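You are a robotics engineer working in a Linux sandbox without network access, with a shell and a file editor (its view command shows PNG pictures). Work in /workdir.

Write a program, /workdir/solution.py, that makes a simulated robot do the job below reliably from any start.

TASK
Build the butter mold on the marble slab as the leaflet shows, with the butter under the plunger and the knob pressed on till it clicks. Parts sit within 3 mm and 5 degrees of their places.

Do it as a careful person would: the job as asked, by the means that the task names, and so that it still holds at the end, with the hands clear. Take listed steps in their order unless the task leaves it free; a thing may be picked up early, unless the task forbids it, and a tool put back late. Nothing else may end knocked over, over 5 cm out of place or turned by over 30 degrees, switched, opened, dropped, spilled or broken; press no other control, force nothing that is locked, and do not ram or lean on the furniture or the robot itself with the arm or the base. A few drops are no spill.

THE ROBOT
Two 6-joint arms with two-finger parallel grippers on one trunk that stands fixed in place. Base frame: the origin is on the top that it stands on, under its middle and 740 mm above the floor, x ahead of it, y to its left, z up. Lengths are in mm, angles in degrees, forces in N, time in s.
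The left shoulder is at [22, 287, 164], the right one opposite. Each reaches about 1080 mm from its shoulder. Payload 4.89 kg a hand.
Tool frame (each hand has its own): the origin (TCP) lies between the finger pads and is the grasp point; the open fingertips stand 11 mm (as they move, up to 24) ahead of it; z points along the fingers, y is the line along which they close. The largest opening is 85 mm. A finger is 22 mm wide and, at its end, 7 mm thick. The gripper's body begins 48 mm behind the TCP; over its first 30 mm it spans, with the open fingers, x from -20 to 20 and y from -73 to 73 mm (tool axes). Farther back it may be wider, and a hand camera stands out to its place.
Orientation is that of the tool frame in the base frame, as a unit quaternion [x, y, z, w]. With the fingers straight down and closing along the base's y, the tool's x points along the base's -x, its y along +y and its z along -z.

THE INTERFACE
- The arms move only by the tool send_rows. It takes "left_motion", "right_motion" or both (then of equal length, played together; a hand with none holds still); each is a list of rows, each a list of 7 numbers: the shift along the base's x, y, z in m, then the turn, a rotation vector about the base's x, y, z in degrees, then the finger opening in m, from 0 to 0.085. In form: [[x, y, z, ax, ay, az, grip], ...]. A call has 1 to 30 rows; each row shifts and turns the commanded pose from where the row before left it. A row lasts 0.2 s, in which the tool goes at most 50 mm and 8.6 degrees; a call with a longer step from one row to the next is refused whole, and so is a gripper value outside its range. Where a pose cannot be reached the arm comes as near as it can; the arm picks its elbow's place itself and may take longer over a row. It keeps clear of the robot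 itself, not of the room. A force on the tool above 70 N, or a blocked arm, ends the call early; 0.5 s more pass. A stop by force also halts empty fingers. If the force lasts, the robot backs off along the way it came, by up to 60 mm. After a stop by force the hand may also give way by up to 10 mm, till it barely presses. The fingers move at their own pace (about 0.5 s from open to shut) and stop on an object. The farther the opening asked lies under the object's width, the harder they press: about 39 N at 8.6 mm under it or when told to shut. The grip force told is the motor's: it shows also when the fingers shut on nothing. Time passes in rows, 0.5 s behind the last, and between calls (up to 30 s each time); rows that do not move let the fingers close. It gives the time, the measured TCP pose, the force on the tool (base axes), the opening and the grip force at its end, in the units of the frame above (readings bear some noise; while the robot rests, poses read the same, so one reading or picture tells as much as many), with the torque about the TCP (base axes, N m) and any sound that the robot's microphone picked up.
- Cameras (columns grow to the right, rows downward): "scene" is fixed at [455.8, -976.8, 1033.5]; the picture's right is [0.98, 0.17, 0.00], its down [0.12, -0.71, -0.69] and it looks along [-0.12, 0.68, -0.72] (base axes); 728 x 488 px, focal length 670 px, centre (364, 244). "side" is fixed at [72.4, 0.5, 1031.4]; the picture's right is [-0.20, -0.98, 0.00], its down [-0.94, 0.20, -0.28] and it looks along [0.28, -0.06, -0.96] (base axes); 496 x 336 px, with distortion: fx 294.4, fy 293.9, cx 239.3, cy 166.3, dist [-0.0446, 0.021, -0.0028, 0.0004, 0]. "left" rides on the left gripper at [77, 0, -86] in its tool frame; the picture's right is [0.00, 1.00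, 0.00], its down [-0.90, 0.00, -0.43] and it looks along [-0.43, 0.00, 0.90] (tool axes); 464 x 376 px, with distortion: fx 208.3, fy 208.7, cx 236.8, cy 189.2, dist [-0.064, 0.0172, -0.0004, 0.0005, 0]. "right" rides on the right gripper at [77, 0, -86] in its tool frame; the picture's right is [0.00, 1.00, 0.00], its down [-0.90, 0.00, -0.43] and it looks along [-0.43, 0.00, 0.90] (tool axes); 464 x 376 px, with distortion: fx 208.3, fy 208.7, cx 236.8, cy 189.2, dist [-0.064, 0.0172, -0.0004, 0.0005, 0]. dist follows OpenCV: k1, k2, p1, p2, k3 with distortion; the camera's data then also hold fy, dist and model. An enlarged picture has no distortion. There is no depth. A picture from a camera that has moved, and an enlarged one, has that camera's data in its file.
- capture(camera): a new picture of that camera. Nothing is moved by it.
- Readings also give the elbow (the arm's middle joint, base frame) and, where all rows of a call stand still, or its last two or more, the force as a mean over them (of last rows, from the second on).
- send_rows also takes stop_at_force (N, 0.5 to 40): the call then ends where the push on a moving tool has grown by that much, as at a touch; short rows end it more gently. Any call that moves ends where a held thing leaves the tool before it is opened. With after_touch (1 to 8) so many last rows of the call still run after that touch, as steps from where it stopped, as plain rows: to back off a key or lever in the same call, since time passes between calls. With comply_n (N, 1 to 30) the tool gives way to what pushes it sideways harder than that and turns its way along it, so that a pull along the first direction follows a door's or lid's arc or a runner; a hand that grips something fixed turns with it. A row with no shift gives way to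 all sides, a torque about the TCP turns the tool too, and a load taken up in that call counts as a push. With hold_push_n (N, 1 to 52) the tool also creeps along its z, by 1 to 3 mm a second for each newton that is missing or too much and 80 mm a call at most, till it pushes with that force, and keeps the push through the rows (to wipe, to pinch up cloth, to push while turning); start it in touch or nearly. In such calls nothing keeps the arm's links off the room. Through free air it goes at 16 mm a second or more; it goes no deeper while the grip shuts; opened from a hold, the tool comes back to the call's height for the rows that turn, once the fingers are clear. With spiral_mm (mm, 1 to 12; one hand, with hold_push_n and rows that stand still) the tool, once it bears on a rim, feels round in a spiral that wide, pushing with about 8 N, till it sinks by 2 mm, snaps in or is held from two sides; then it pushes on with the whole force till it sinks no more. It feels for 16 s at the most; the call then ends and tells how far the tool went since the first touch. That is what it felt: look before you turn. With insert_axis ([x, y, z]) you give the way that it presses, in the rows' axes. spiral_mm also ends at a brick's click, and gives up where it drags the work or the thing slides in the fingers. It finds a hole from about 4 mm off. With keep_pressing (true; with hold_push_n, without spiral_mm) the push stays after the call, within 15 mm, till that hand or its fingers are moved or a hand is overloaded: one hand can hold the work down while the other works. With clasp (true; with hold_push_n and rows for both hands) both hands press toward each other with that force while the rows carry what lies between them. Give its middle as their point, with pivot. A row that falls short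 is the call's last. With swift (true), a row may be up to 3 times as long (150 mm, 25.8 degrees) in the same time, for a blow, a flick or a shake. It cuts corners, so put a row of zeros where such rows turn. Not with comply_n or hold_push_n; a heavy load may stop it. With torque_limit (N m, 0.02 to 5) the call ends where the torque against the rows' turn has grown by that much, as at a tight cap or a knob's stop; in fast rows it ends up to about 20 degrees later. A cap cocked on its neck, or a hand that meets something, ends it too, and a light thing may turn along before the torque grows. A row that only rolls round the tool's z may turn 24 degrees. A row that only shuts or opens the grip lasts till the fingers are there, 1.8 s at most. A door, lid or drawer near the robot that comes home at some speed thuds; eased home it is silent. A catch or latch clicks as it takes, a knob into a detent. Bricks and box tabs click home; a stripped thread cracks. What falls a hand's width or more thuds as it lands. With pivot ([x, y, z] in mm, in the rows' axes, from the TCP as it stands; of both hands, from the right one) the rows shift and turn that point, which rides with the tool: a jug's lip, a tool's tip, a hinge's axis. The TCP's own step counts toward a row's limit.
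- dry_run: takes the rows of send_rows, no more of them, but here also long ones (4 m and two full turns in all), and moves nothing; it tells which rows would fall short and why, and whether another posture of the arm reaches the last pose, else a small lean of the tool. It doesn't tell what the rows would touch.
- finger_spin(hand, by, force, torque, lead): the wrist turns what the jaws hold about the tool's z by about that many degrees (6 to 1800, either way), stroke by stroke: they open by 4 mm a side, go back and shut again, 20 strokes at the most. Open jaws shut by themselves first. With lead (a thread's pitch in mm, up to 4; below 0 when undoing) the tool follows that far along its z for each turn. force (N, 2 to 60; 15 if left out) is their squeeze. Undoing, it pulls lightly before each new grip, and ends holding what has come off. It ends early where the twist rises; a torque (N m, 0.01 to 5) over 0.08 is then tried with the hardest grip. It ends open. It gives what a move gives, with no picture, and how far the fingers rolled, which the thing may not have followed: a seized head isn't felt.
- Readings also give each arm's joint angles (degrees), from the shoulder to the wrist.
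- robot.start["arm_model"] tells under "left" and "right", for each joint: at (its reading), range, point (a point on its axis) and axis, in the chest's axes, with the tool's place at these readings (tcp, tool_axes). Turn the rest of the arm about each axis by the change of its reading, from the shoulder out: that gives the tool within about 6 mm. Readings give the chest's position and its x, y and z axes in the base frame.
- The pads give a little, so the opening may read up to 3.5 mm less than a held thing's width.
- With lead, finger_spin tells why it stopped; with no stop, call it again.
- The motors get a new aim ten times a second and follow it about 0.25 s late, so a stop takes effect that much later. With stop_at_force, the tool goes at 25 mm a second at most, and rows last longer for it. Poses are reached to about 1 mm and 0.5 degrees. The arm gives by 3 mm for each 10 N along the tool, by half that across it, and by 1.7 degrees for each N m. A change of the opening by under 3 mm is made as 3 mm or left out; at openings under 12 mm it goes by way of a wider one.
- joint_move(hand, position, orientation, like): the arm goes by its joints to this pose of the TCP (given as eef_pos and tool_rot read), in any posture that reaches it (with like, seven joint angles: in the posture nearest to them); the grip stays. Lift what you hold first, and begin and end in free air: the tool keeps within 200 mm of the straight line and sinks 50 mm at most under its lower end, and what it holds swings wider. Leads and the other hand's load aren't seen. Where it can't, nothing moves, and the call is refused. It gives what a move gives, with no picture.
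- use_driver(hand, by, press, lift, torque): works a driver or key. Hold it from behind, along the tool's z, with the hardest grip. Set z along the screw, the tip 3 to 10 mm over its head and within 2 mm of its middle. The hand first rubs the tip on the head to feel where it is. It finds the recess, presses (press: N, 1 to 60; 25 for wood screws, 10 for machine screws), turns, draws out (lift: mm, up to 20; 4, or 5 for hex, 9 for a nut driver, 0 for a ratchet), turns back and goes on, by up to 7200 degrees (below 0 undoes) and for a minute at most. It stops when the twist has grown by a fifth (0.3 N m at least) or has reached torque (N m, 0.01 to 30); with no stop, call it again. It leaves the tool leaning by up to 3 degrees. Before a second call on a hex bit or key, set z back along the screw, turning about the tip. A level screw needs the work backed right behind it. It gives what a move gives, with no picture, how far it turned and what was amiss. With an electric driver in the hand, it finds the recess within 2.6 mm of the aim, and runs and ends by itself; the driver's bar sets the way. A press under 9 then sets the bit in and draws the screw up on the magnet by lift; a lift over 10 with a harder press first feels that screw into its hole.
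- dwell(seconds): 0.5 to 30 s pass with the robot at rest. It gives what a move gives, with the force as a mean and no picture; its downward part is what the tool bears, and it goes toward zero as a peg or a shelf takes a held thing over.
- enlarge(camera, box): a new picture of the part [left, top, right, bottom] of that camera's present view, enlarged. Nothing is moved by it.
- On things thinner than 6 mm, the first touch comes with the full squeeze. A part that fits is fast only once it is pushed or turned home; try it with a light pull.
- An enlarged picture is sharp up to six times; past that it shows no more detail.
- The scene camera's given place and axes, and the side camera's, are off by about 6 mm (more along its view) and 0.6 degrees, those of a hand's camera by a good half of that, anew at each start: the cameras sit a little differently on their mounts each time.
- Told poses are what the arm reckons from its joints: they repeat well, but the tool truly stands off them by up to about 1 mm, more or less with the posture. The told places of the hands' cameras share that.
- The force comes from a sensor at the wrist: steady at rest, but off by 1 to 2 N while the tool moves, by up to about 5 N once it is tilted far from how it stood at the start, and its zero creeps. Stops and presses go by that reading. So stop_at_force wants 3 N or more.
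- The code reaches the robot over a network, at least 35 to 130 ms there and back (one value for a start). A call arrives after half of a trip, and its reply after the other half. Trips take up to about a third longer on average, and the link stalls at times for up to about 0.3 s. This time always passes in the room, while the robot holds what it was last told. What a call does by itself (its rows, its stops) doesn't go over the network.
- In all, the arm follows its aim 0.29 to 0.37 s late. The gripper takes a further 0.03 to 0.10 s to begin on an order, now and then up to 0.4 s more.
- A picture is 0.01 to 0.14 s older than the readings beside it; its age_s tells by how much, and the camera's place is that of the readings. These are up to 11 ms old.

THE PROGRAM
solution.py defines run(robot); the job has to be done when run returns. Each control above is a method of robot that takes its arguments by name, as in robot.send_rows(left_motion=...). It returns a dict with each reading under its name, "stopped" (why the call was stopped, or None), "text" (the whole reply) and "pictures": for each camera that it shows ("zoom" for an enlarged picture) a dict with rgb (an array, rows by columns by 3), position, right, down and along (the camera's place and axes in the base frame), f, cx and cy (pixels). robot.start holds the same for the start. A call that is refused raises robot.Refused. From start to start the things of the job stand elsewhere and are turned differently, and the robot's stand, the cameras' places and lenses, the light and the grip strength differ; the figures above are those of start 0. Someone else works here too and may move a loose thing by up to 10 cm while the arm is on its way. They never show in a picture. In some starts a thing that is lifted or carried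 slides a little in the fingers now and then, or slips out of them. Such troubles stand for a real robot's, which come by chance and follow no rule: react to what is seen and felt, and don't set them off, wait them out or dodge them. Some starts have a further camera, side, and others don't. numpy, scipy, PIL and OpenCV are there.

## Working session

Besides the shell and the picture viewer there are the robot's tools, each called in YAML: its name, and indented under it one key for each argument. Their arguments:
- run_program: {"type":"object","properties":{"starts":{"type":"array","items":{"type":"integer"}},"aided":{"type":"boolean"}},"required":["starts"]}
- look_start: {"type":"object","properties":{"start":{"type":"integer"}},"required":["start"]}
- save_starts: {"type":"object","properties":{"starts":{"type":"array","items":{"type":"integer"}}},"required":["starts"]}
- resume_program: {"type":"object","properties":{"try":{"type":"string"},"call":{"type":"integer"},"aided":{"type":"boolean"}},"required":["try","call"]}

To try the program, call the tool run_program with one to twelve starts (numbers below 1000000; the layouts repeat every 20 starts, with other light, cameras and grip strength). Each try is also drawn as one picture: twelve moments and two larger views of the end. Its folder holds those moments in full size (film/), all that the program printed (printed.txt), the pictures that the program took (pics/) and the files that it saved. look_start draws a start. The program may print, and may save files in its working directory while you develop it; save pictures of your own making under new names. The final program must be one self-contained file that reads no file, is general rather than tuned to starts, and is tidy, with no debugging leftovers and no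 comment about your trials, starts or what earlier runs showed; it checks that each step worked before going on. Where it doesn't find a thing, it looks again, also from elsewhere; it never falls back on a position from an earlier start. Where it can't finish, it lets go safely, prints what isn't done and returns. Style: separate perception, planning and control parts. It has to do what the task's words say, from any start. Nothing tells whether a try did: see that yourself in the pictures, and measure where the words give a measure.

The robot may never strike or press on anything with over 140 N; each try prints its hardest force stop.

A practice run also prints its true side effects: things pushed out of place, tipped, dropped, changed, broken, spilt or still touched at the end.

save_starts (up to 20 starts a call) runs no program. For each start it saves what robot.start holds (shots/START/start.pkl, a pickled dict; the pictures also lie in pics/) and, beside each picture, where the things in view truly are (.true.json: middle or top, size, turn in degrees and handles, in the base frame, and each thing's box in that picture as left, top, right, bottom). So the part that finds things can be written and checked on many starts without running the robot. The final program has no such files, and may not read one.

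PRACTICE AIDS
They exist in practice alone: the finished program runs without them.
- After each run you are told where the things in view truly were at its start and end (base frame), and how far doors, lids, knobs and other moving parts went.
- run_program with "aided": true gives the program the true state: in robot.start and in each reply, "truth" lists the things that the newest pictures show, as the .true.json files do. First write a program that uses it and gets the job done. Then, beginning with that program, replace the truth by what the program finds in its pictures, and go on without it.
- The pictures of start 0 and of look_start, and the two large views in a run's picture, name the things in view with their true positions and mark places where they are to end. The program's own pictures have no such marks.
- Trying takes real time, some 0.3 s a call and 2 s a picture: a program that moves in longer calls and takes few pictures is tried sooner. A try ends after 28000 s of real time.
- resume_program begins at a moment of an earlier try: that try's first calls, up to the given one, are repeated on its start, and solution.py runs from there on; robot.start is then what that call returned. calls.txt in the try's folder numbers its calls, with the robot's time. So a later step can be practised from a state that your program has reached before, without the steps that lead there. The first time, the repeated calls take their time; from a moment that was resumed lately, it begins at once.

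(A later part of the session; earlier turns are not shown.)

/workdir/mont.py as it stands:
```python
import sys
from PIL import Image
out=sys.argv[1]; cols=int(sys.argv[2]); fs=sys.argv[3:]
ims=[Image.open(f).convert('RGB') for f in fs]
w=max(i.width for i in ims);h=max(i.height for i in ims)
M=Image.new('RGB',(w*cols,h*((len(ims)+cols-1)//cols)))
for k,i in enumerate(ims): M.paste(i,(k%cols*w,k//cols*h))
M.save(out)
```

```bash
cd /workdir; ls runs/025_start56 | head -80; python3 mont.py /tmp/m.png 2 runs/025_start56/o021* runs/025_start56/o022* runs/025_start56/o024* runs/025_start56/o028*; cat src/10_models.py | head -260
```

```text
calls.txt
film
film.png
log.txt
o001_fit_slab.jpg
o002_fit_slab.jpg
o003_fit_long_board.jpg
o004_fit_long_board.jpg
o005_fit_long_board.jpg
o006_fit_short_board.jpg
o007_fit_short_board.jpg
o008_fit_short_board.jpg
o009_fit_short_board.jpg
o010_fit_short_board.jpg
o011_fit_butter.jpg
o012_fit_plunger.jpg
o013_fit_plunger.jpg
o014_fit_yoke.jpg
o015_fit_yoke.jpg
o016_fit_knob.jpg
o017_fit_rack.jpg
o018_fit_tray.jpg
o019_fit_long_board.jpg
o020_fit_long_board.jpg
o021_m_long_board.jpg
o022_m_long_board.jpg
o023_m_long_board.jpg
o024_m_long_board.jpg
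o025_m_long_board.jpg
o026_m_long_board.jpg
o027_m_long_board.jpg
o028_m_long_board.jpg
o029_m_long_board.jpg
o030_m_long_board.jpg
o031_m_long_board.jpg
o032_fit_long_board.jpg
o033_fit_long_board.jpg
o034_fit_long_board.jpg
o035_fit_long_board.jpg
o036_fit_long_board.jpg
o037_m_long_board.jpg
o038_m_long_board.jpg
o039_m_long_board.jpg
o040_m_long_board.jpg
o041_m_long_board.jpg
o042_m_long_board.jpg
o043_m_long_board.jpg
o044_fit_long_board.jpg
o045_fit_long_board.jpg
o046_fit_long_board.jpg
o047_m_long_board.jpg
pics
printed.txt
solution.py
state_57.pkl
# ======================================================================================
# Models
# ======================================================================================

class Solid:
    """A convex piece of a shape."""

    def __init__(self, rings, colour=None):
        points = np.concatenate(rings)
        hull = ConvexHull(points)
        self.corners = points[hull.vertices]
        self.faces = points[hull.simplices]
        self.planes = np.unique(hull.equations.round(3), axis=0)
        self.low, self.high = points.min(0), points.max(0)
        self.colour = colour

    def inside(self):
        """Points well inside, on a grid."""
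        counts = np.ceil((self.high - self.low) / 9).astype(int)
        axes = [low + (high - low) * (np.arange(n) + 0.5) / n
                for low, high, n in zip(self.low, self.high, counts)]
        grid = np.array(list(itertools.product(*axes)))
        return grid[self.distance(grid, 1) < -2]

    def distance(self, points, horizon):
        """A lower bound of each point's distance, below zero inside."""
        result = length(points - points.clip(self.low, self.high))
        near = result < horizon
        by_planes = (points[near] @ self.planes[:, :3].T + self.planes[:, 3]).max(1)
        result[near] = np.where(result[near] > 0, np.maximum(result[near], by_planes), by_planes)
        return result

    def hides(self, points, eye, swell):
        """Which points have this solid, grown by swell, between them and the eye."""
        middle, rays = (self.low + self.high) / 2, eye - points
        near = length(np.cross(middle - points, unit(rays))) < length(self.high - middle) + 2
        height = points[near] @ self.planes[:, :3].T + self.planes[:, 3] - swell
        slope = rays[near] @ self.planes[:, :3].T
        crossing = -height / np.where(np.abs(slope) < 1e-9, 1e-9, slope)
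        entering = slope <= -1e-9
        near[near] = (np.where(entering, crossing, 0).max(1).clip(min=0)
                      < np.where(entering, 1, crossing).min(1).clip(max=1))
        return near


@dataclass(eq=False)
class Grip:
    """A way to hold a part: the tool's pose in the part's frame."""
    tool: np.ndarray
    width: float
    cost: float


class Shape:
    """A rigid body: convex solids that hide and collide, and the edges that pictures show.

    The rests are the ways in which it can lie on the table, the handiest one first.
    """

    def __init__(self, name, solids, edges=None, symmetries=(np.eye(4),), rests=(np.eye(4),),
                 grips=()):
        self.name, self.solids, self.colour = name, solids, solids[0].colour
        self.symmetries, self.rests, self.grips = np.array(symmetries), rests, grips
        self.grip_tools = np.array([grip.tool for grip in grips])
        self.grip_costs = np.array([grip.cost for grip in grips])
        self.corners = np.concatenate([solid.corners for solid in solids])
        self.centre = (self.corners.min(0) + self.corners.max(0)) / 2
        self.radius = length(self.corners - self.centre).max()
        if edges is not None:
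            counts = np.maximum(1, (length(edges[:, 1] - edges[:, 0]) / 2.5).round()).astype(int)
            parts = np.concatenate([(np.arange(n) + 0.5) / n for n in counts])[:, None]
            start, end, self.left, self.right = np.repeat(edges, counts, 0).transpose(1, 0, 2)
            self.marks, self.tangents = start + parts * (end - start), unit(end - start)
            self.sharp = angle(self.left, self.right) > 42

    def skin(self):
        """Points all over the surface, for collision checks."""
        points = []
        for a, b, c in np.concatenate([solid.faces for solid in self.solids]):
            n = int(max(length(b - a), length(c - a), length(c - b)) / 5) + 1
            i, j = np.array([(i, j) for i in range(n + 1) for j in range(n + 1 - i)]).T / n
            points.append(a + np.outer(i, b - a) + np.outer(j, c - a))
        points = np.concatenate([self.corners] + points)
        return points[np.unique(np.floor(points / 7), axis=0, return_index=True)[1]]

    def grounded(self, turned):
        """The pose with that turn, the middle over the origin and the lowest point at zero."""
        centred = turned @ shift(*-self.centre)
        return raised(centred, -apply(centred, self.corners)[:, 2].min())


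@dataclass(eq=False)
class Thing:
    shape: Shape
    pose: np.ndarray = field(default_factory=lambda: np.eye(4))

    def __str__(self):
        return self.shape.name

    @property
    def centre(self):
        return apply(self.pose, self.shape.centre)

    @property
    def corners(self):
        return apply(self.pose, self.shape.corners)

    def distance(self, points, horizon):
        """A lower bound of each point's distance; it is tight up to the horizon."""
        result = length(points - self.centre) - self.shape.radius
        near = result < horizon
        if near.any():
            local = apply(inverse(self.pose), points[near])
            result[near] = np.min([s.distance(local, horizon) for s in self.shape.solids], axis=0)
        return result

    def hides(self, points, eye, swell):
        hidden = length(np.cross(self.centre - points, unit(eye - points))) < self.shape.radius + 2
        if hidden.any():
            into = inverse(self.pose)
            local, eye = apply(into, points[hidden]), apply(into, eye)
            hidden[hidden] = np.any([s.hides(local, eye, swell) for s in self.shape.solids], axis=0)
        return hidden

    def nearest(self, wanted):
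        """Of the poses that look like the wanted one, the one least turned from this thing's."""
        if self.shape is KNOB:
            (xx, xy), (yx, yy) = (inverse(wanted) @ self.pose)[:2, :2]
            return wanted @ turn("z", np.degrees(np.arctan2(yx - xy, xx + yy)))
        return max(wanted @ self.shape.symmetries,
                   key=lambda option: np.sum(option[:3, :3] * self.pose[:3, :3]))

    def deviation(self, wanted):
        """How far the middle is from the wanted pose (mm) and how far it is turned (degrees)."""
        return (length(self.centre - apply(wanted, self.shape.centre)),
                length(untwist(inverse(self.nearest(wanted)) @ self.pose)[3:]))


def rectangle(size_x, size_y, radius=0.0, at=(0, 0)):
    corners = np.array([[1, 1], [-1, 1], [-1, -1], [1, -1]]) * (
        np.array([size_x, size_y]) / 2 - radius) + at
    if not radius:
        return corners
    arcs = np.radians(np.linspace(0, 90, 5) + 90 * np.arange(4)[:, None])
    return (corners[:, None] + radius * np.dstack([np.cos(arcs), np.sin(arcs)])).reshape(-1, 2)


def prism(outline, *heights):
    return [np.c_[outline, np.full(len(outline), z)] for z in heights]


def lathe(profile, x=0.0):
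    arc = np.radians(np.arange(0, 360, 12))
    return [np.c_[x + r * np.cos(arc), r * np.sin(arc), np.full(len(arc), z)] for r, z in profile]


def block(xs, ys, zs):
    return [np.array(list(itertools.product(xs, ys, zs)), float)]


def plank(half_outline):
    """A board 10 mm thick, standing in the xz plane, from the right half of its outline."""
    x, z = np.array(half_outline + [(-x, z) for x, z in half_outline[::-1]], float).T
    return [np.c_[x, np.full(len(x), y), z] for y in (5, -5)]


def edges_of(rings, hollow=False):
    """Edges of the surface through the rings: start, end and the normals of both faces."""
    rings = np.array(rings)
    onward = np.roll(rings, -1, 1)
    across = onward - rings
    walls = unit(np.cross(across[:-1] + across[1:], rings[1:] - rings[:-1])) * (-1 if hollow else 1)
    cap = np.broadcast_to(unit(np.cross(rings[0], onward[0]).sum(0)), rings[:1].shape)
    faces = np.concatenate([-cap, walls, cap])
    around = np.stack([rings, onward, faces[:-1], faces[1:]], 2)
    along = np.stack([rings[:-1], rings[1:], walls, np.roll(walls, 1, 1)], 2)
    return np.concatenate([around, along]).reshape(-1, 4, 3)


def fingertip_reach(opening):
    """How far the fingertips stand ahead of the TCP; the fingers swing on links of 57 mm."""
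    return np.sqrt(57.1 ** 2 - (opening / 2 - 4.9) ** 2) - 32.4


def grips(width, point, depth, leans=(0,), frame=np.eye(4), cost=0.0):
    """Grips that close along the frame's y and come from its +z, leaning about y.

    The lower corner of their pads, which are 22 mm wide, lies depth under the point.
    """
    return [Grip(shift(*point) @ frame @ shift(0, 0, 11 * np.sin(np.radians(abs(lean))) - depth)
                 @ turn("y", lean) @ DOWN @ turn("z", flip) @ shift(0, 0, -fingertip_reach(width)),
                 width, cost + abs(lean) / 10)
            for lean in leans for flip in (0, 180)]


def spread(limit, step):
    return np.arange(-limit, limit + 1, step)


def half_turns(axes, centre=(0, 0, 0)):
    """The identity and the half turns about the given axes through the centre."""
    there = shift(*centre)
    return [np.eye(4)] + [there @ turn(axis, 180) @ inverse(there) for axis in axes]


def mirrored(some_grips, symmetries):
    return [Grip(same @ grip.tool, grip.width, grip.cost)
            for same in symmetries for grip in some_grips]


def board_grips(half_length, height, offsets):
    """By the faces from above; besides, by the faces from other sides or across the height."""
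    found = []
    for x in offsets:
        found += grips(10, (x, 0, height), 32, spread(50, 10), cost=abs(x) / 8)
    spare = grips(10, (half_length, 0, height / 2), 22, spread(60, 20), turn("y", 90), 8)
    for x in (0, half_length - 12):
        spare += grips(10, (x, 0, 0), 22, spread(60, 20), turn("y", 180), 8)
    spare += grips(10, (half_length - 12, 0, height), 22, spread(60, 20), cost=8)
    for x in (0, half_length - 9, -half_length + 9, half_length / 2.5, -half_length / 2.5):
        for depth in (8, 6):
            spare += grips(height, (x, -5, height / 2), depth, spread(60, 15), turn("x", 90), 16 - depth)
    return found + mirrored(spare, half_turns("z"))


def make_long_board():
    outline = plank([(75, 0), (75, 60), (55.5, 60), (55.5, 34), (44.5, 34), (44.5, 60)])
    pieces = [((-75, 75), (0, 34)), ((-44.5, 44.5), (0, 60)), ((55.5, 75), (0, 60)),
              ((-75, -55.5), (0, 60))]
    return Shape("long board", [Solid(block(xs, (-5, 5), zs), "light") for xs, zs in pieces],
                 edges_of(outline), half_turns("z"), BLOCK_RESTS,
                 board_grips(75, 60, (0, -20, 20)))


def make_short_board():
    outline = plank([(26.5, 0), (26.5, 26), (37.5, 26), (37.5, 0), (52, 0), (52, 52)])
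    pieces = [((-52, 52), (26, 52)), ((-26.5, 26.5), (0, 52)), ((37.5, 52), (0, 52)),
              ((-52, -37.5), (0, 52))]
    peg = lathe([(4, 52), (4, 67), (3, 68)])
    solids = [Solid(block(xs, (-5, 5), zs), "dark") for xs, zs in pieces] + [Solid(peg, "light")]
    return Shape("short board", solids, np.r_[edges_of(outline), edges_of(peg)], half_turns("z"),
                 BLOCK_RESTS, board_grips(52, 52, (0, -8, 8)))


def make_butter():
    rounding = [(4 - 4 * np.sin(a), 4 - 4 * np.cos(a)) for a in np.radians([15, 45, 75, 90])]
    levels = rounding + [(inset, 30 - z) for inset, z in rounding[::-1]]
    rings = [prism(rectangle(84 - 2 * inset, 48 - 2 * inset, 4 - inset), z)[0]
             for inset, z in levels]
    symmetries = half_turns("xyz", (0, 0, 15))
    ways = []
    for x in (-15, 0, 15):
        ways += grips(48, (x, 0, 30), 13, spread(45, 15), cost=abs(x) / 8)
    ways += grips(48, (42, 0, 15), 18, spread(45, 15), turn("y", 90), 8)
    for x in (-28, 0, 28):
        ways += grips(30, (x, 24, 15), 18, spread(45, 15), turn("x", -90), 8)
    return Shape("butter", [Solid(rings, "butter")], edges_of(rings), symmetries, BLOCK_RESTS,
                 mirrored(ways, symmetries))
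```

View /tmp/m.png

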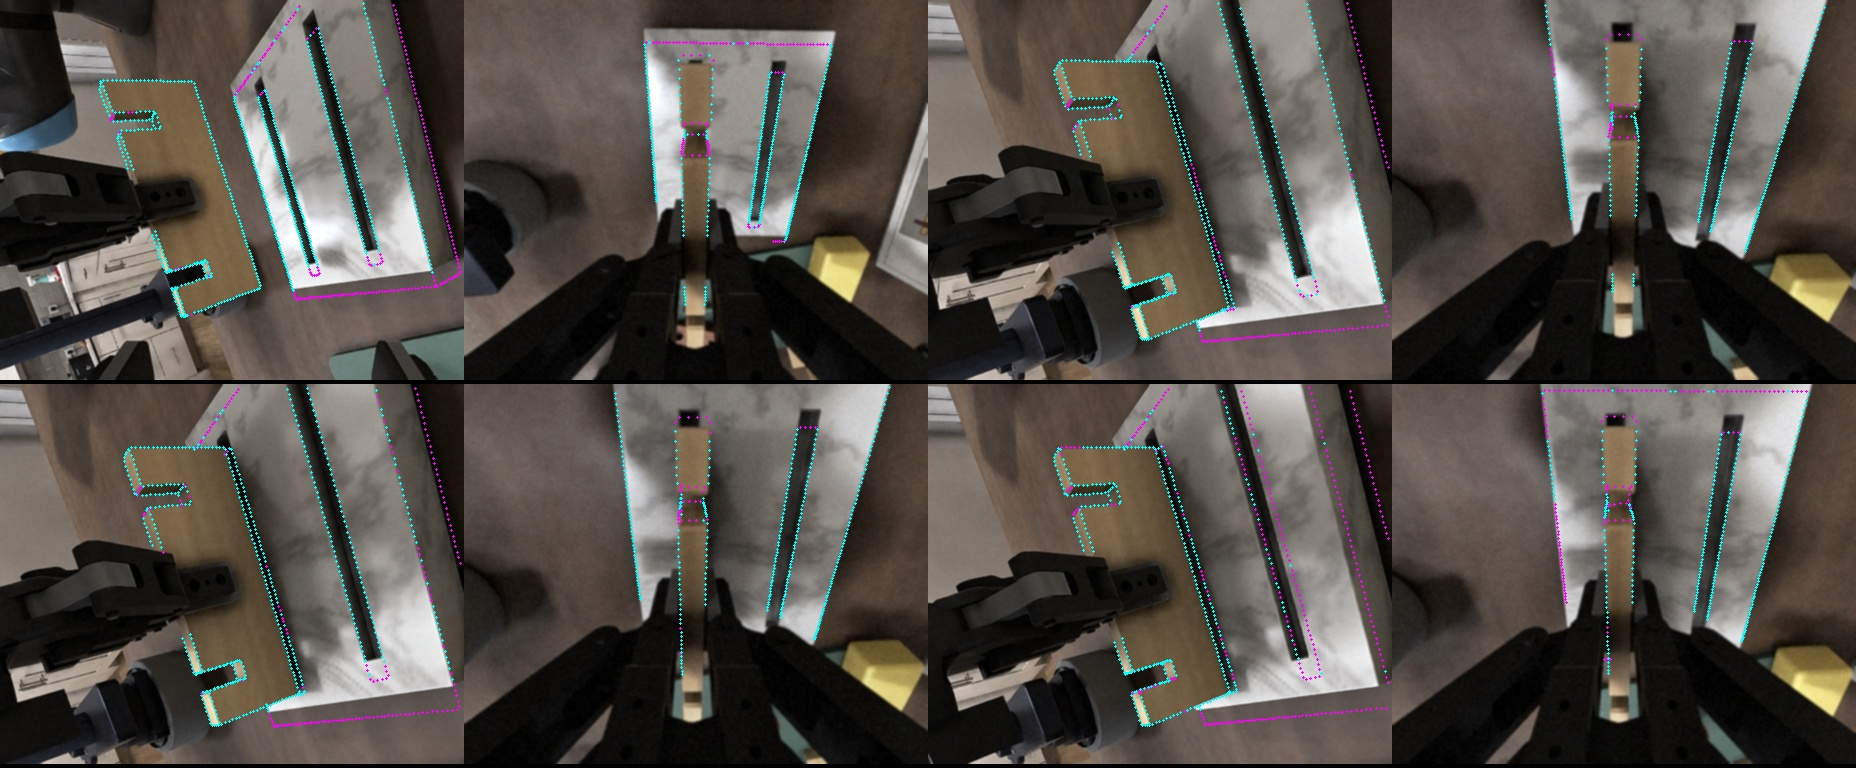

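View /workdir/runs/025_start56/film.png

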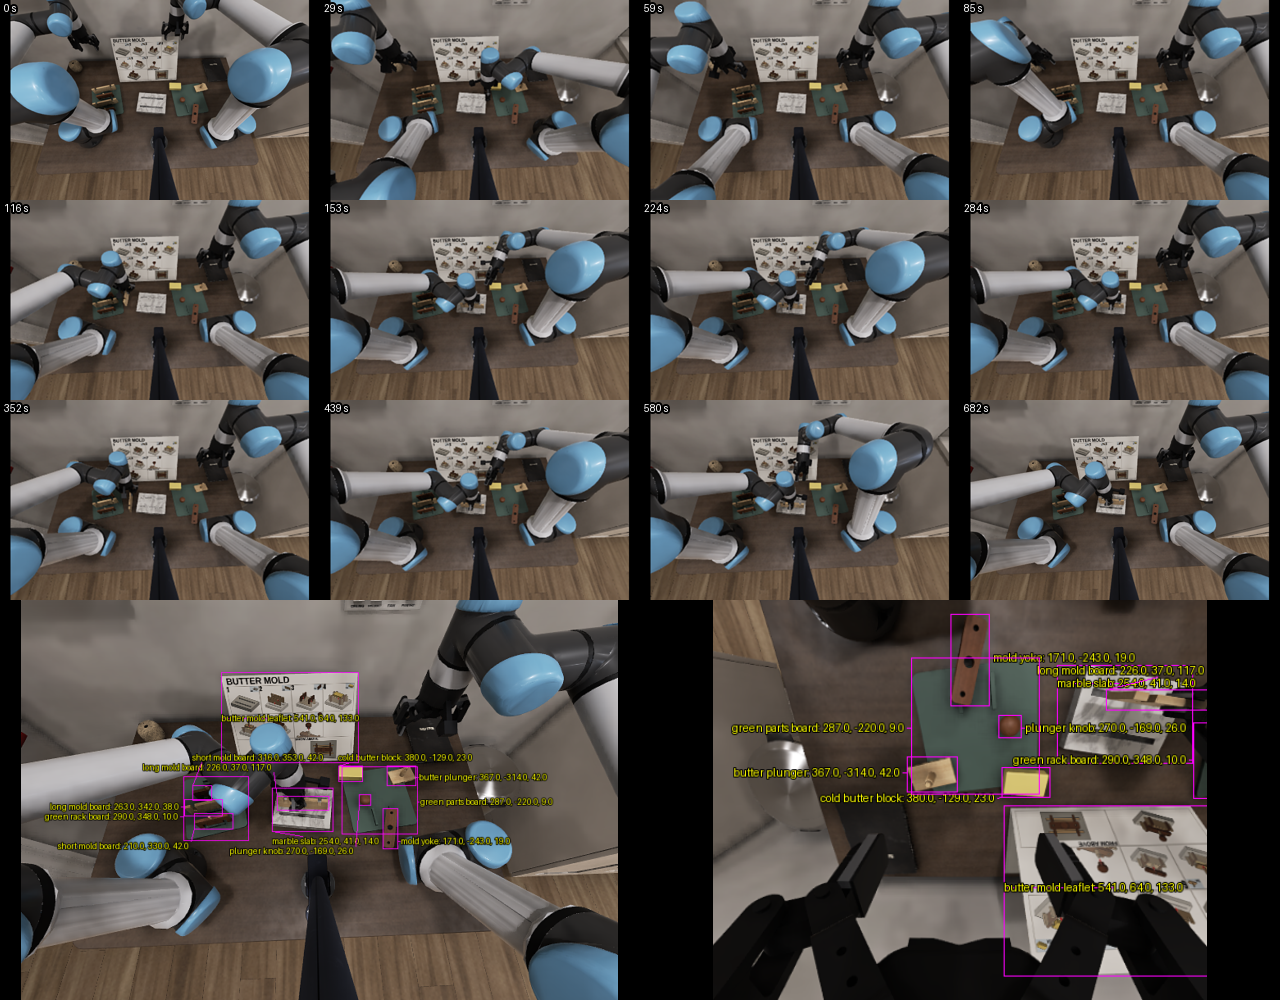

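```bash
cd /workdir; cat src/20_perception.py; sed -n 260,440p src/10_models.py
```

```text
# ======================================================================================
# Perception
# ======================================================================================

# Each material's brightness range, and its redness and yellowness at the brightness levels.
LEVELS = (12, 35, 80, 140, 210)
MATERIALS = {
    "light": ((18, 255), (0.24, 0.23, 0.18, 0.14, 0.08), (0.39, 0.39, 0.30, 0.24, 0.18)),
    "dark": ((0, 140), (0.50, 0.43, 0.36, 0.28, 0.25), (0.42, 0.39, 0.23, 0.17, 0.15)),
    "butter": ((30, 255), (0.18, 0.17, 0.15, 0.11, 0.05), (0.60, 0.60, 0.59, 0.55, 0.40)),
    "white": ((95, 255), (0.09, 0.09, 0.05, 0.02, 0.00), (0.13, 0.13, 0.06, 0.02, 0.00)),
    "green": ((0, 150), (-0.11, -0.15, -0.17, -0.18, -0.18), (0.19, 0.13, 0.07, 0.05, 0.05)),
    "table": ((0, 120), (0.21, 0.19, 0.14, 0.12, 0.12), (0.18, 0.16, 0.09, 0.08, 0.08)),
    "grey": ((0, 95), (0.05, 0.05, 0.05, 0.05, 0.05), (0.05, 0.05, 0.05, 0.05, 0.05)),
}
# How far a fit may move a pose: shifts along and turns about x, y and z.
FREE = np.array([20, 20, 20, 20, 20, 20.0])
GROUNDED = np.array([20, 20, 0.6, 20, 20, 20])
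LEVEL = np.array([20, 20, 0.01, 0.01, 0.01, 20])
SNUG = np.array([0.2, 0.2, 0.2, 0.2, 0.2, 0.2])
FIXED = np.full(6, 0.001)
ARM_ERROR = np.array([0.5, 0.5, 0.5, 0.1, 0.1, 0.1])
MOUNT_ERROR = np.array([3, 3, 6, 0.3, 0.3, 0.3])
COARSE, FINE = (9, 7, 5, 3.5, 2.5, 1.5, 1), (3.5, 2.5, 1.5, 1, 0.7)
SEEN, SURE, PLAIN = 0.42, 0.55, 0.7     # agreements: found, confirmed, beyond doubt


def materials_of(rgb):
    """For each material, the pixels that look most like it."""
    red, green, blue = np.log(rgb + 6).transpose(2, 0, 1)
    misfits = []
    for (darkest, brightest), redness, yellowness in MATERIALS.values():
        a = red - green - np.interp(rgb[..., 1], LEVELS, redness)
        b = green - blue - np.interp(rgb[..., 1], LEVELS, yellowness)
        light = green - green.clip(np.log(darkest + 6), np.log(brightest + 6))
        misfits.append(a * a - 1.3 * a * b + b * b + 0.1 * light * light)
    best = np.argmin(misfits, axis=0)
    return {name: best == index for index, name in enumerate(MATERIALS)}


def white_balance(rgb):
    """The gains that make the brightest things, the slab and the leaflet, a light grey."""
    pixels = rgb.reshape(-1, 3)[rgb.max(2).ravel() < 252]
    return 200 / np.median(pixels[pixels.min(1) >= np.percentile(pixels.min(1), 96)], axis=0)


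class View:
    """A hand camera's picture, with the camera's pose and the robot's parts that block it."""

    def __init__(self, picture, gains, mount, screens):
        axes = np.array([picture["right"], picture["down"], picture["along"]]).T
        self.mounted = pose(Rotation.from_matrix(axes).as_matrix(), picture["position"]) @ mount
        self.pose, self.screens = self.mounted, screens
        self.focal, self.middle = picture["f"], np.array([picture["cx"], picture["cy"]]) - 0.5
        self.rgb = cv2.GaussianBlur((picture["rgb"] * gains).astype(np.float32), (0, 0), 0.8)
        self.size = np.array(self.rgb.shape[1::-1])
        self.masks = materials_of(self.rgb)

    @property
    def eye(self):
        return self.pose[:3, 3]

    def project(self, points):
        local = apply(inverse(self.pose), points)
        return self.middle + self.focal * local[..., :2] / np.maximum(local[..., 2:], 1)

    def scale(self, point):
        """Pixels per millimetre at the point."""
        return self.focal / max(apply(inverse(self.pose), point)[2], 30)

    def rays(self, pixels):
        """The pixels' directions in the camera's frame."""
        flat = (np.asarray(pixels) - self.middle) / self.focal
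        return np.concatenate([flat, np.ones_like(flat[..., :1])], -1)

    def onto_level(self, pixels, height):
        rays = self.rays(pixels) @ self.pose[:3, :3].T
        return self.eye + rays * (height - self.eye[2]) / np.minimum(rays[..., 2:], -1e-3)

    def shows(self, points, others):
        """Which points lie in the picture with no other thing in front of them."""
        pixels = self.project(points)
        shown = np.all((pixels > 3) & (pixels < self.size - 4), axis=1)
        for things, swell in ((self.screens, 1.5), (others, -1.0)):
            for thing in things:
                shown[shown] = ~thing.hides(points[shown], self.eye, swell)
        return shown

    def outlines(self, thing, colour=None):
        """The outline of each of the thing's solids, as far as it lies ahead, in pixels."""
        found = []
        for solid in thing.shape.solids:
            corners = apply(inverse(self.pose) @ thing.pose, solid.corners)
            ahead, behind = corners[corners[:, 2] > 20], corners[corners[:, 2] <= 20][:, None]
            if len(ahead) and colour in (None, solid.colour):
                cuts = ahead + (behind - ahead) * (ahead[:, 2:] - 20) / (ahead - behind)[..., 2:]
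                pixels = self.project(apply(self.pose, np.r_[ahead, cuts.reshape(-1, 3)]))
                found.append(cv2.convexHull(pixels.astype(np.float32))[:, 0])
        return found

    def cover(self, things, colour=None):
        return painted([outline for thing in things for outline in self.outlines(thing, colour)],
                       self.size)


def painted(outlines, size):
    mask = np.zeros(size[::-1], np.uint8)
    for outline in outlines:
        cv2.fillConvexPoly(mask, (outline * 8).round().astype(np.int32), 1, shift=3)
    return mask


def grown(mask, pixels):
    """The mask widened by so many pixels, or narrowed where they are below zero."""
    kernel = cv2.getStructuringElement(cv2.MORPH_ELLIPSE, (2 * int(np.ceil(abs(pixels))) + 1,) * 2)
    return (cv2.dilate if pixels > 0 else cv2.erode)(mask.astype(np.uint8), kernel) > 0


def sampled(image, pixels):
    x, y = pixels.astype(np.float32).transpose(2, 0, 1)
    return cv2.remap(image, x, y, cv2.INTER_LINEAR, borderMode=cv2.BORDER_REPLICATE)


@dataclass
class Matches:
    """Marks of a shape, and for each the plane through the eye in which its edge was seen."""
    marks: np.ndarray
    planes: np.ndarray
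    weights: np.ndarray
    offsets: np.ndarray


def match_edges(thing, view, scenery, reach):
    """Looks across each visible edge of the thing for the nearest strong change of colour."""
    shape, others = thing.shape, [other for other in scenery if other is not thing]
    toward = apply(inverse(thing.pose), view.eye) - shape.marks
    left, right = (toward * shape.left).sum(1) > 0, (toward * shape.right).sum(1) > 0
    keep = (left != right) | (left & shape.sharp & (reach < 6))
    keep[keep] = view.shows(apply(thing.pose, shape.marks[keep]), others)
    keep[keep] = ~thing.hides(apply(thing.pose, shape.marks[keep]), view.eye, -0.25)
    if keep.sum() < 5:
        return None
    marks, on_outline = shape.marks[keep], (left != right)[keep]
    pixels, onward, outward = (view.project(apply(thing.pose, marks + 0.1 * step)) for step in
                               (0, shape.tangents[keep], (shape.left + shape.right)[keep]))
    along = unit(onward - pixels)
    across = along[:, ::-1] * [-1, 1]
    across *= np.where((across * (outward - pixels)).sum(1) < 0, -1, 1)[:, None]

    scale = view.scale(thing.centre)
    span = max(2.0, reach * scale)
    steps = np.arange(-np.ceil(span) - 2, np.ceil(span) + 2.1, 0.5)
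    lines = pixels[:, None] + steps[:, None] * across[:, None]
    colours = sum(sampled(view.rgb, lines + side * along[:, None]) for side in (-1.5, 0, 1.5)) / 3
    own = sampled(view.masks[shape.colour].astype(np.float32), lines)
    change = length(colours[:, 2:] - colours[:, :-2])
    before, peak, after = change[:, 2:-4], change[:, 3:-3], change[:, 4:-2]
    leaving = (own[:, :-8] - own[:, 8:]).clip(0, 1) * on_outline[:, None]
    scores = (np.sqrt(peak) * (peak >= before) * (peak >= after) * (peak > 3)
              * np.exp(-(steps[4:-4] / span) ** 2) * (1 + min(reach, 4) * leaving))
    best = np.arange(len(marks)), scores.argmax(1)
    before, peak, after = before[best], peak[best], after[best]
    offsets = steps[4:-4][best[1]] + 0.25 * (
        (before - after) / np.minimum(before - 2 * peak + after, -1e-6)).clip(-1, 1)
    found = pixels + offsets[:, None] * across
    planes = unit(np.cross(view.rays(found), view.rays(found + along)))
    return Matches(marks, planes, (scores[best] > 0) * np.minimum(peak / 12, 1), offsets / scale)


def fit(freedoms, views, scenery, reaches, mount_freedom=FIXED):
    """Moves the things, each within its freedom, until their edges lie on those in the views.

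    Each view's camera gives a little too. Gives the change of the mount that all views share.
    """
    things = list(freedoms)
    spreads = np.array([*freedoms.values(), *[ARM_ERROR] * len(views), mount_freedom], float)
    moved, columns = np.zeros(spreads.shape), np.arange(spreads.size).reshape(-1, 6)
    for view in views:
        view.pose = view.mounted
    for reach in reaches:
        found = [(index, slot, view, match_edges(thing, view, scenery, reach))
                 for index, thing in enumerate(things)
                 for slot, view in enumerate(views, len(things))]
        for _ in range(3):
            normal, gradient = np.diag(spreads.ravel() ** -2), (moved / spreads ** 2).ravel()
            for index, slot, view, matches in found:
                if matches is not None:
                    errors, weights, by_thing, by_camera = misfit(things[index], view, matches, reach)
                    slopes = np.c_[by_thing, by_camera, by_camera]
                    used = columns[[index, slot, -1]].ravel()
                    normal[np.ix_(used, used)] += (slopes.T * weights) @ slopes
                    gradient[used] += slopes.T @ (weights * errors)
            step = -np.linalg.solve(normal, gradient).reshape(-1, 6)
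            moved += step
            for thing, six in zip(things, step):
                thing.pose = shift(*thing.centre) @ twist(six) @ shift(*-thing.centre) @ thing.pose
            for view, six in zip(views, moved[len(things):]):
                view.pose = view.mounted @ twist(moved[-1] + six)
    return twist(moved[-1])


def misfit(thing, view, matches, reach):
    """Each mark's distance from its plane, its weight, and how thing and camera change it."""
    scale, points = view.scale(thing.centre), apply(thing.pose, matches.marks)
    local, planes = apply(inverse(view.pose), points), matches.planes @ view.pose[:3, :3].T
    errors = (local * matches.planes).sum(1)
    leeway = max(reach / 4, 0.5 / scale)
    return (errors, matches.weights / (1 + (errors / leeway) ** 2) * min(scale / 2, 1) ** 2,
            np.c_[planes, np.radians(np.cross(points - thing.centre, planes))],
            -np.c_[matches.planes, np.radians(np.cross(local, matches.planes))])


def colours_met(thing, view, scenery):
    """For each point inside the thing that the view shows, whether it has the right colour."""
    others, met = [other for other in scenery if other is not thing], []
    for solid in thing.shape.solids:
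        points = apply(thing.pose, solid.inside)
        x, y = view.project(points[view.shows(points, others)]).round().astype(int).T
        met += list(view.masks[solid.colour][y, x])
    return met


def agreement(thing, views, scenery):
    """From 0 to 1, how well the edges and the colours in the views bear the thing's pose out."""
    scores, weights = [0], [20]
    for view in views:
        matches, colours = match_edges(thing, view, scenery, 1.0), colours_met(thing, view, scenery)
        if matches is not None and colours:
            close = abs(matches.offsets) < max(0.7, 1 / view.scale(thing.centre))
            scores.append(np.mean(close & (matches.weights > 0.3)) * np.mean(colours))
            weights.append(4 * len(matches.marks))
    return np.average(scores, weights=weights) * (thing.corners[:, 2].min() > -6)


def gone_from(view, things, scenery):
    """The things of which the view should show much, but whose colour is not there."""
    shown = [(thing, colours_met(thing, view, scenery)) for thing in things]
    return [thing for thing, met in shown if np.mean(met or [1]) < 0.45
            and len(met) > 0.4 * sum(len(solid.inside) for solid in thing.shape.solids)]


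def evidence_for(colour, view, known, wall):
    """Per pixel: 1 for that colour, -1 for the background, 0 where known things are in the way."""
    evidence = np.where(view.masks[colour], 1, -1).astype(np.float32)
    ground = view.onto_level(np.dstack(np.meshgrid(*map(np.arange, view.size))), 20)
    evidence[(ground[..., 0] > wall) | (ground[..., 0] < -80) | (abs(ground[..., 1]) > 600)] = -1
    explained = view.cover(known, colour) | view.cover(view.screens)
    explained |= view.cover([thing for thing in known if thing.shape is LEAFLET])
    evidence[grown(explained, 3 * view.scale(view.onto_level(view.size / 2, 20)))] = 0
    return cv2.GaussianBlur(evidence, (0, 0), 0.8)


def blobs_in(evidence, least_area):
    """The middles of the larger patches of the colour."""
    patches = grown(grown(evidence > 0, -1), 2).astype(np.uint8)
    _, _, stats, middles = cv2.connectedComponentsWithStats(patches)
    areas = stats[1:, cv2.CC_STAT_AREA]
    return [middles[1 + index] for index in np.argsort(-areas)[:6] if areas[index] > least_area]


def slide_outline(thing, view, evidence, reach):
    """Slides the thing's outline over the evidence: the best score, and its middle's pixel then."""
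    scale = view.scale(thing.centre)
    shrink = min(1.0, 26 / (thing.shape.radius * scale))
    outlines = [outline * shrink for outline in view.outlines(thing, thing.shape.colour)]
    if not outlines:
        return 0, view.project(thing.centre)
    rim, slack = max(2, 5 * scale * shrink), int(reach * scale * shrink) + 1
    corner = np.floor(np.concatenate(outlines).min(0) - rim - 1)
    size = (np.concatenate(outlines).max(0) + rim + 3 - corner).astype(int).clip(max=300)
    inside = painted([outline - corner for outline in outlines], size) > 0
    around = grown(inside, rim) & ~inside
    template = inside / max(inside.sum(), 1) - around / max(around.sum(), 1)
    patch = cv2.warpAffine(evidence, np.c_[np.eye(2) * shrink, slack - corner],
                           tuple(map(int, size + 2 * slack)))
    _, score, _, place = cv2.minMaxLoc(cv2.matchTemplate(patch, template.astype(np.float32),
                                                         cv2.TM_CCORR))
    return score / 2, view.project(thing.centre) + (np.array(place) - slack) / shrink


def crossing(views, pixels, height):
    """The point nearest to the pixels' rays; with only one ray, the height decides."""
    matrix, vector = 0.01 * np.outer(UP, UP), 0.01 * height * UP
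    for view, pixel in zip(views, pixels):
        ray = unit(view.pose[:3, :3] @ view.rays(pixel))
        aside = np.eye(3) - np.outer(ray, ray)
        matrix, vector = matrix + aside, vector + aside @ view.eye
    return np.linalg.solve(matrix, vector)


@functools.lru_cache(maxsize=None)
def lying_poses(shape, askew):
    """The ways in which the shape rests, or may lie askew, with its middle over the origin."""
    turns = [turn("z", yaw) @ rest for rest in shape.rests for yaw in range(0, 360, 10)]
    if askew:
        turns = ALL_TURNS
    same, kept = shape.symmetries[:, :3, :3], []
    least = 1 + 2 * np.cos(np.radians(22 if askew else 8))
    for turned in turns:
        if not kept or np.einsum("kij,sij->ks", np.array(kept)[:, :3, :3],
                                 turned[:3, :3] @ same).max() < least:
            kept.append(turned)
    return [shape.grounded(turned) for turned in kept]


def poses_under(shape, view, pixel, support, askew=False):
    """Poses of the shape on a support of that height, with its middle at the pixel."""
    for lying in lying_poses(shape, askew):
        x, y, _ = view.onto_level(pixel, support + apply(lying, shape.centre)[2])
        yield shift(x, y, support) @ lying


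def best_guesses(shape, guesses, views, evidences, count):
    """Slides each guess onto the colour in the views; gives the best ones that differ."""
    tried = []
    for guess in guesses:
        thing = Thing(shape, guess)
        height = thing.centre[2]
        for reach in (max(15, 0.6 * shape.radius), 6):
            scores, pixels = zip(*(slide_outline(thing, view, evidence, reach)
                                   for view, evidence in zip(views, evidences)))
            thing.pose = shift(*(crossing(views, pixels, height) - thing.centre)) @ thing.pose
        tried.append((np.mean(scores), thing))
    kept = []
    for score, thing in sorted(tried, key=lambda pair: -pair[0]):
        if len(kept) < count and all(distance > 15 or degrees > 24 for distance, degrees in
                                     (thing.deviation(other) for _, other in kept)):
            kept.append((score, thing.pose))
    return kept


def best_fit(thing, guesses, views, scenery, freedom=FREE):
    """Fits the thing from each guess and leaves it at the best; gives that fit's agreement."""
    def attempt(guess, reaches):
        thing.pose = guess
        fit({thing: freedom}, views, scenery, reaches)
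        return agreement(thing, views, scenery), thing.pose

    results = [attempt(guess, COARSE) for guess in guesses]
    score, best = max(results, key=lambda result: result[0])
    if 0.25 < score < 0.75 and freedom is not LEVEL:
        middle = shift(*thing.shape.centre)
        results += [attempt(best @ middle @ turn(axis, lean) @ inverse(middle), COARSE[1:])
                    for axis in "xy" for lean in (-7, 7)]
    return attempt(max(results, key=lambda result: result[0])[1], FINE)[0]


def supports_under(scene, view, pixel):
    """The heights of what a part at that pixel may lie on: the table or a board, and the mold."""
    heights = [height for height in (28, 80) if any(
        thing.distance(view.onto_level([pixel], height + 10), 30)[0] < 30
        and thing.corners[:, 2].max() > height - 3 for thing in scene.mold)]
    return [6] + heights


def locate(part, views, scene):
    """Fits a part that lies about where it is thought to, perhaps turned; gives the agreement."""
    shape, expected = part.shape, part.pose
    known = [thing for thing in scene.things if thing is not part]
    evidences = [evidence_for(shape.colour, view, known, scene.wall) for view in views]
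    pixel, support = views[0].project(part.centre), part.corners[:, 2].min()
    results = []
    for askew in (False, True):
        guesses = best_guesses(shape, poses_under(shape, views[0], pixel, support, askew),
                               views, evidences, 5)
        score = best_fit(part, [expected] + [guess for _, guess in guesses], views, known)
        results.append((score, part.pose))
        if score > PLAIN:
            break
    score, part.pose = max(results, key=lambda result: result[0])
    return score


def slid_poses(tool, hold):
    """Poses into which a held part may have slid or swung between the pads."""
    return [tool @ shift(0, 0, 12 + depth) @ turn("y", swing) @ shift(0, 0, -12) @ hold
            for depth in (0, 9) for swing in (-45, -30, -15, 0, 15, 30, 45)]


def leaflet_in(views):
    """Finds the leaflet by its foot, a long step from the table to white paper; or None."""
    across = np.linspace(-200, 200, 21)
    paper = [(x, y, 1.7 * x) for x in (4, 10) for y in across]
    table = [(-x, y, 0) for x in (4, 12) for y in across]
    beside = [(x, side * y, 1.7 * x) for x in (4, 8, 12) for y in (218, 230) for side in (1, -1)]
    signs = np.repeat([1, -1], [len(paper), len(table + beside)])
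    places = np.array(list(itertools.product(range(300, 720, 4), range(-300, 300, 8), [0])))
    tried = []
    for yaw in range(-24, 25, 3):
        probes = places[:, None] + apply(turn("z", yaw), paper + table + beside)
        votes = 0
        for view in views:
            evidence = np.where(view.masks["white"], 1, -1) * (1 - view.cover(view.screens))
            votes += sampled(np.pad(evidence, 1).astype(np.float32), view.project(probes) + 1)
        scores = np.sign(votes) @ signs / len(signs)
        tried.append((scores.max(), yaw, places[scores.argmax()]))
    score, yaw, place = max(tried, key=lambda entry: entry[0])
    return Thing(LEAFLET, shift(*place) @ turn("z", yaw)) if score > 0.6 else None


                 mirrored(ways, symmetries))


def make_plunger():
    pieces = [prism(rectangle(88, 52), 0, 11), lathe([(8, 11), (8, 55.5), (6.5, 57)]),
              lathe([(5, 57), (5, 65.5), (3.5, 67)])]
    ways = []
    for yaw, lean in itertools.product((0, 90, 45, 135), spread(105, 15)):
        ways += grips(16, (0, 0, 42), 14, frame=turn("z", yaw) @ turn("y", lean),
                      cost=abs(lean) / 10 + (yaw % 90 > 0))
    for x in (-32, 0, 32):
        ways += grips(52, (x, 0, 0), 10, spread(45, 15), turn("y", 180), 10)
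    for x in (-32, 32):
        ways += grips(52, (x, 0, 11), 9, spread(45, 15), cost=10)
        ways += grips(11, (x, 0, 5.5), 8, spread(45, 15), turn("y", 90 * np.sign(x))
                      @ turn("z", 90), 10)
    return Shape("plunger", [Solid(rings, "light") for rings in pieces],
                 np.concatenate([edges_of(rings) for rings in pieces]), half_turns("z"),
                 [np.eye(4), turn("x", 108), turn("y", 125)], ways)


def make_yoke():
    body = prism(rectangle(132, 36, 8), 0, 12)
    holes = [lathe([(r, 0), (r, 12)], x) for r, x in ((8.9, 0), (4.65, -50), (4.65, 50))]
    symmetries = half_turns("xyz", (0, 0, 6))
    ways = []
    for x in (0, 12, 25, 38, 50):
        for depth in (10, 8):
            ways += grips(36, (x, 0, 12), depth, spread(70, 10), cost=x / 12 + (10 - depth))
        ways += grips(12, (x, 18, 6), 18, spread(45, 15), turn("x", -90), 10)
    ways += grips(36, (66, 0, 6), 22, spread(20, 20), turn("y", 90), 10)
    return Shape("yoke", [Solid(body, "dark")],
                 np.concatenate([edges_of(body)] + [edges_of(hole, True) for hole in holes]),
                 symmetries, BLOCK_RESTS, mirrored(ways, symmetries))


def make_knob():
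    head = lathe([(10.5, 12), (17.5, 16), (19, 22), (19, 27), (15, 33), (7, 36)])
    neck = lathe([(10.5, 0), (10.5, 12)])
    socket = edges_of(lathe([(6.4, 0), (5.2, 1.2)]), True)[:30]
    symmetries = [turn("z", yaw) for yaw in range(0, 360, 15)]
    ways = [grip for lean in range(-165, 181, 15)
            for grip in grips(38, (0, 0, 24), 10, frame=turn("y", lean), cost=abs(lean) / 10)]
    return Shape("knob", [Solid(head, "dark"), Solid(neck, "dark")],
                 np.r_[edges_of(head), edges_of(neck), socket], symmetries,
                 [np.eye(4), turn("x", 75), turn("x", 180)], mirrored(ways, symmetries[:12]))


def make_slab():
    body = prism(rectangle(190, 140), 0, 28)
    grooves = [edges_of(prism(rectangle(151.6, 11.2, at=(0, y)), 20, 28), True) for y in (-32, 32)]
    return Shape("slab", [Solid(body, "white")], np.concatenate([edges_of(body)] + grooves),
                 half_turns("z"))


def make_green_board(name, width, ribs, rib_top):
    pieces = [prism(rectangle(width, 230, 12), 0, 8)] + [prism(rib, 8, rib_top) for rib in ribs]
    return Shape(name, [Solid(rings, "green") for rings in pieces],
                 np.concatenate([edges_of(rings) for rings in pieces]))


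@functools.lru_cache(maxsize=None)
def gripper(opening, with_housing=True):
    """The gripper in the tool frame; without its housing, what its own camera sees of it."""
    half, tip = opening / 2, fingertip_reach(opening)
    knuckle_y, knuckle_z = 64 + opening / 9, -66 - opening / 5
    pieces = [block((-20, 20), (-26, 26), (-48,)) + block((-22, 22), (-43, 43), (-78, -100))]
    for side in (1, -1):
        pieces.append(block((-11, 11), (side * half, side * (half + 7.5)), (tip - 38, tip)))
        pieces.append(block((-9, 9), (side * (half + 2), side * (half + 14)), (tip - 42, tip - 6)))
        pieces.append(block((-14, 14), (side * (half + 2), side * (half + 22)), (tip - 39,))
                      + block((-19.5, 19.5), (side * (half + 1), side * (half + 16)), (tip - 47,))
                      + block((-19.5, 19.5), (side * 7, side * 20), (-88,))
                      + block((-14, 14), (side * knuckle_y,), (knuckle_z - 6, knuckle_z + 6)))
    if with_housing:
        pieces += [[ring[::3] for ring in lathe([(40, -150), (40, -97)])],
                   block((-58, -36), (-16, 16), (-122, -84)),
                   block((64, 103), (-16, 16), (-118, -79)),
                   block((36, 70), (-9, 9), (-124, -98))]
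    return Shape("gripper", [Solid(rings) for rings in pieces])


@functools.lru_cache(maxsize=None)
def rod(radius, span):
    rings = lathe([(radius, -20), (radius, span + 20)])
    return Shape("link", [Solid([ring[::3] for ring in rings])])


BLOCK_RESTS = (np.eye(4), turn("y", 90), turn("x", 90))
LONG, SHORT, BUTTER = make_long_board(), make_short_board(), make_butter()
PLUNGER, YOKE, KNOB, SLAB = make_plunger(), make_yoke(), make_knob(), make_slab()
TRAY = make_green_board("tray", 220, [rectangle(8, 60, at=(x, -70)) for x in (-30, 30)], 18)
RACK = make_green_board("rack", 200, [rectangle(60, 6, at=(0, y + side))
                                      for y in (-81, -27, 27, 81) for side in (-8.8, 8.8)], 20)
# The leaflet's frame lies in the middle of its front foot, with x toward the wall.
LEAFLET = Shape("leaflet", [Solid(block((-3, 196), (-215, 215), (0,))
                                  + block((145, 160), (-215, 215), (268,)))])
CAMERA_POST = Shape("camera post", [Solid(block((-120, 75), (-60, 60), (0, 150))),
                                    Solid(block((-400, 25), (-30, 30), (150,))
                                          + block((-400, -100), (-30, 30), (900,)))])
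CAMERA = pose(Rotation.from_matrix(np.array([[0, 1, 0], [-0.902, 0, -0.431],
                                             [-0.431, 0, 0.902]]).T).as_matrix(), (77, 0, -86))


@dataclass(frozen=True, eq=False)
class Step:
    """A part and its place in the slab's frame.

    It first engages entry above that place. The guides are points of earlier steps' parts,
    in the slab's frame, that it has to meet wherever they truly are.
    """
    name: str
    shape: Shape
    place: np.ndarray
    entry: float
    guides: tuple = ()


WALLS = ((0, (0, 32, 75)), (1, (0, -32, 75)), (2, (50, 0, 75)), (3, (-50, 0, 75)))
STEPS = (
    Step("first long board", LONG, shift(0, 32, 20), 8),
    Step("second long board", LONG, shift(0, -32, 20), 8),
    Step("first short board", SHORT, shift(50, 0, 28) @ turn("z", 90), 52,
         ((0, (50, 32, 70)), (1, (50, -32, 70)))),
    Step("second short board", SHORT, shift(-50, 0, 28) @ turn("z", 90), 52,
         ((0, (-50, 32, 70)), (1, (-50, -32, 70)))),
    Step("butter", BUTTER, shift(0, 0, 28), 52, WALLS),
    Step("plunger", PLUNGER, shift(0, 0, 58), 22, WALLS),
    Step("yoke", YOKE, shift(0, 0, 80), 45, ((2, (50, 0, 92)), (3, (-50, 0, 92)))),
    Step("knob", KNOB, shift(0, 0, 115), 10, ((5, (0, 0, 122)),)),
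)


class Scene:
    """What is known of the table: the things on it, those lost from sight, and those built in."""

    def __init__(self):
        self.things = [Thing(CAMERA_POST)]
        self.lost, self.built = [], []
        self.slab = Thing(SLAB)
        self.wall = 700.0
        self.setbacks, self.chance = 0, np.random.default_rng(0)

    @property
    def mold(self):
        return [self.slab] + self.built

    def cheapest(self, costs, count=None):
        """The indices of the finite costs, in rising order; setbacks bring other options up."""
        shaken = costs + 0.7 * self.setbacks * self.chance.random(len(costs))
        return np.argsort(shaken)[:np.isfinite(costs).sum()][:count]

    def loose(self, shape):
        return [thing for thing in self.things if thing.shape is shape and thing not in self.built]

    def lose(self, thing):
        self.things = [other for other in self.things if other is not thing]
        self.lost = [other for other in self.lost if other is not thing] + [thing]

    def regain(self, thing, place):
        self.lost.remove(thing)
        self.things.append(thing)
        thing.pose = place

    def seat(self, step):
        """The pose that the step's part has to take, given where its guides truly are."""
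        wanted = self.slab.pose @ step.place
        if not step.guides:
            return wanted
        meant = apply(self.slab.pose, [point for _, point in step.guides])
        found = np.array([apply(self.built[index].pose @ inverse(self.built[index].nearest(
            self.slab.pose @ STEPS[index].place)), point)
            for (index, _), point in zip(step.guides, meant)])
        before, after = ((points - points.mean(0)) @ [1, 1j, 0] for points in (meant, found))
        yaw = np.angle(np.vdot(before, after), deg=True) if len(meant) == 2 else 0
        return (shift(*found.mean(0)[:2], 0) @ turn("z", yaw) @ shift(*-meant.mean(0)[:2], 0)
                @ wanted)
```

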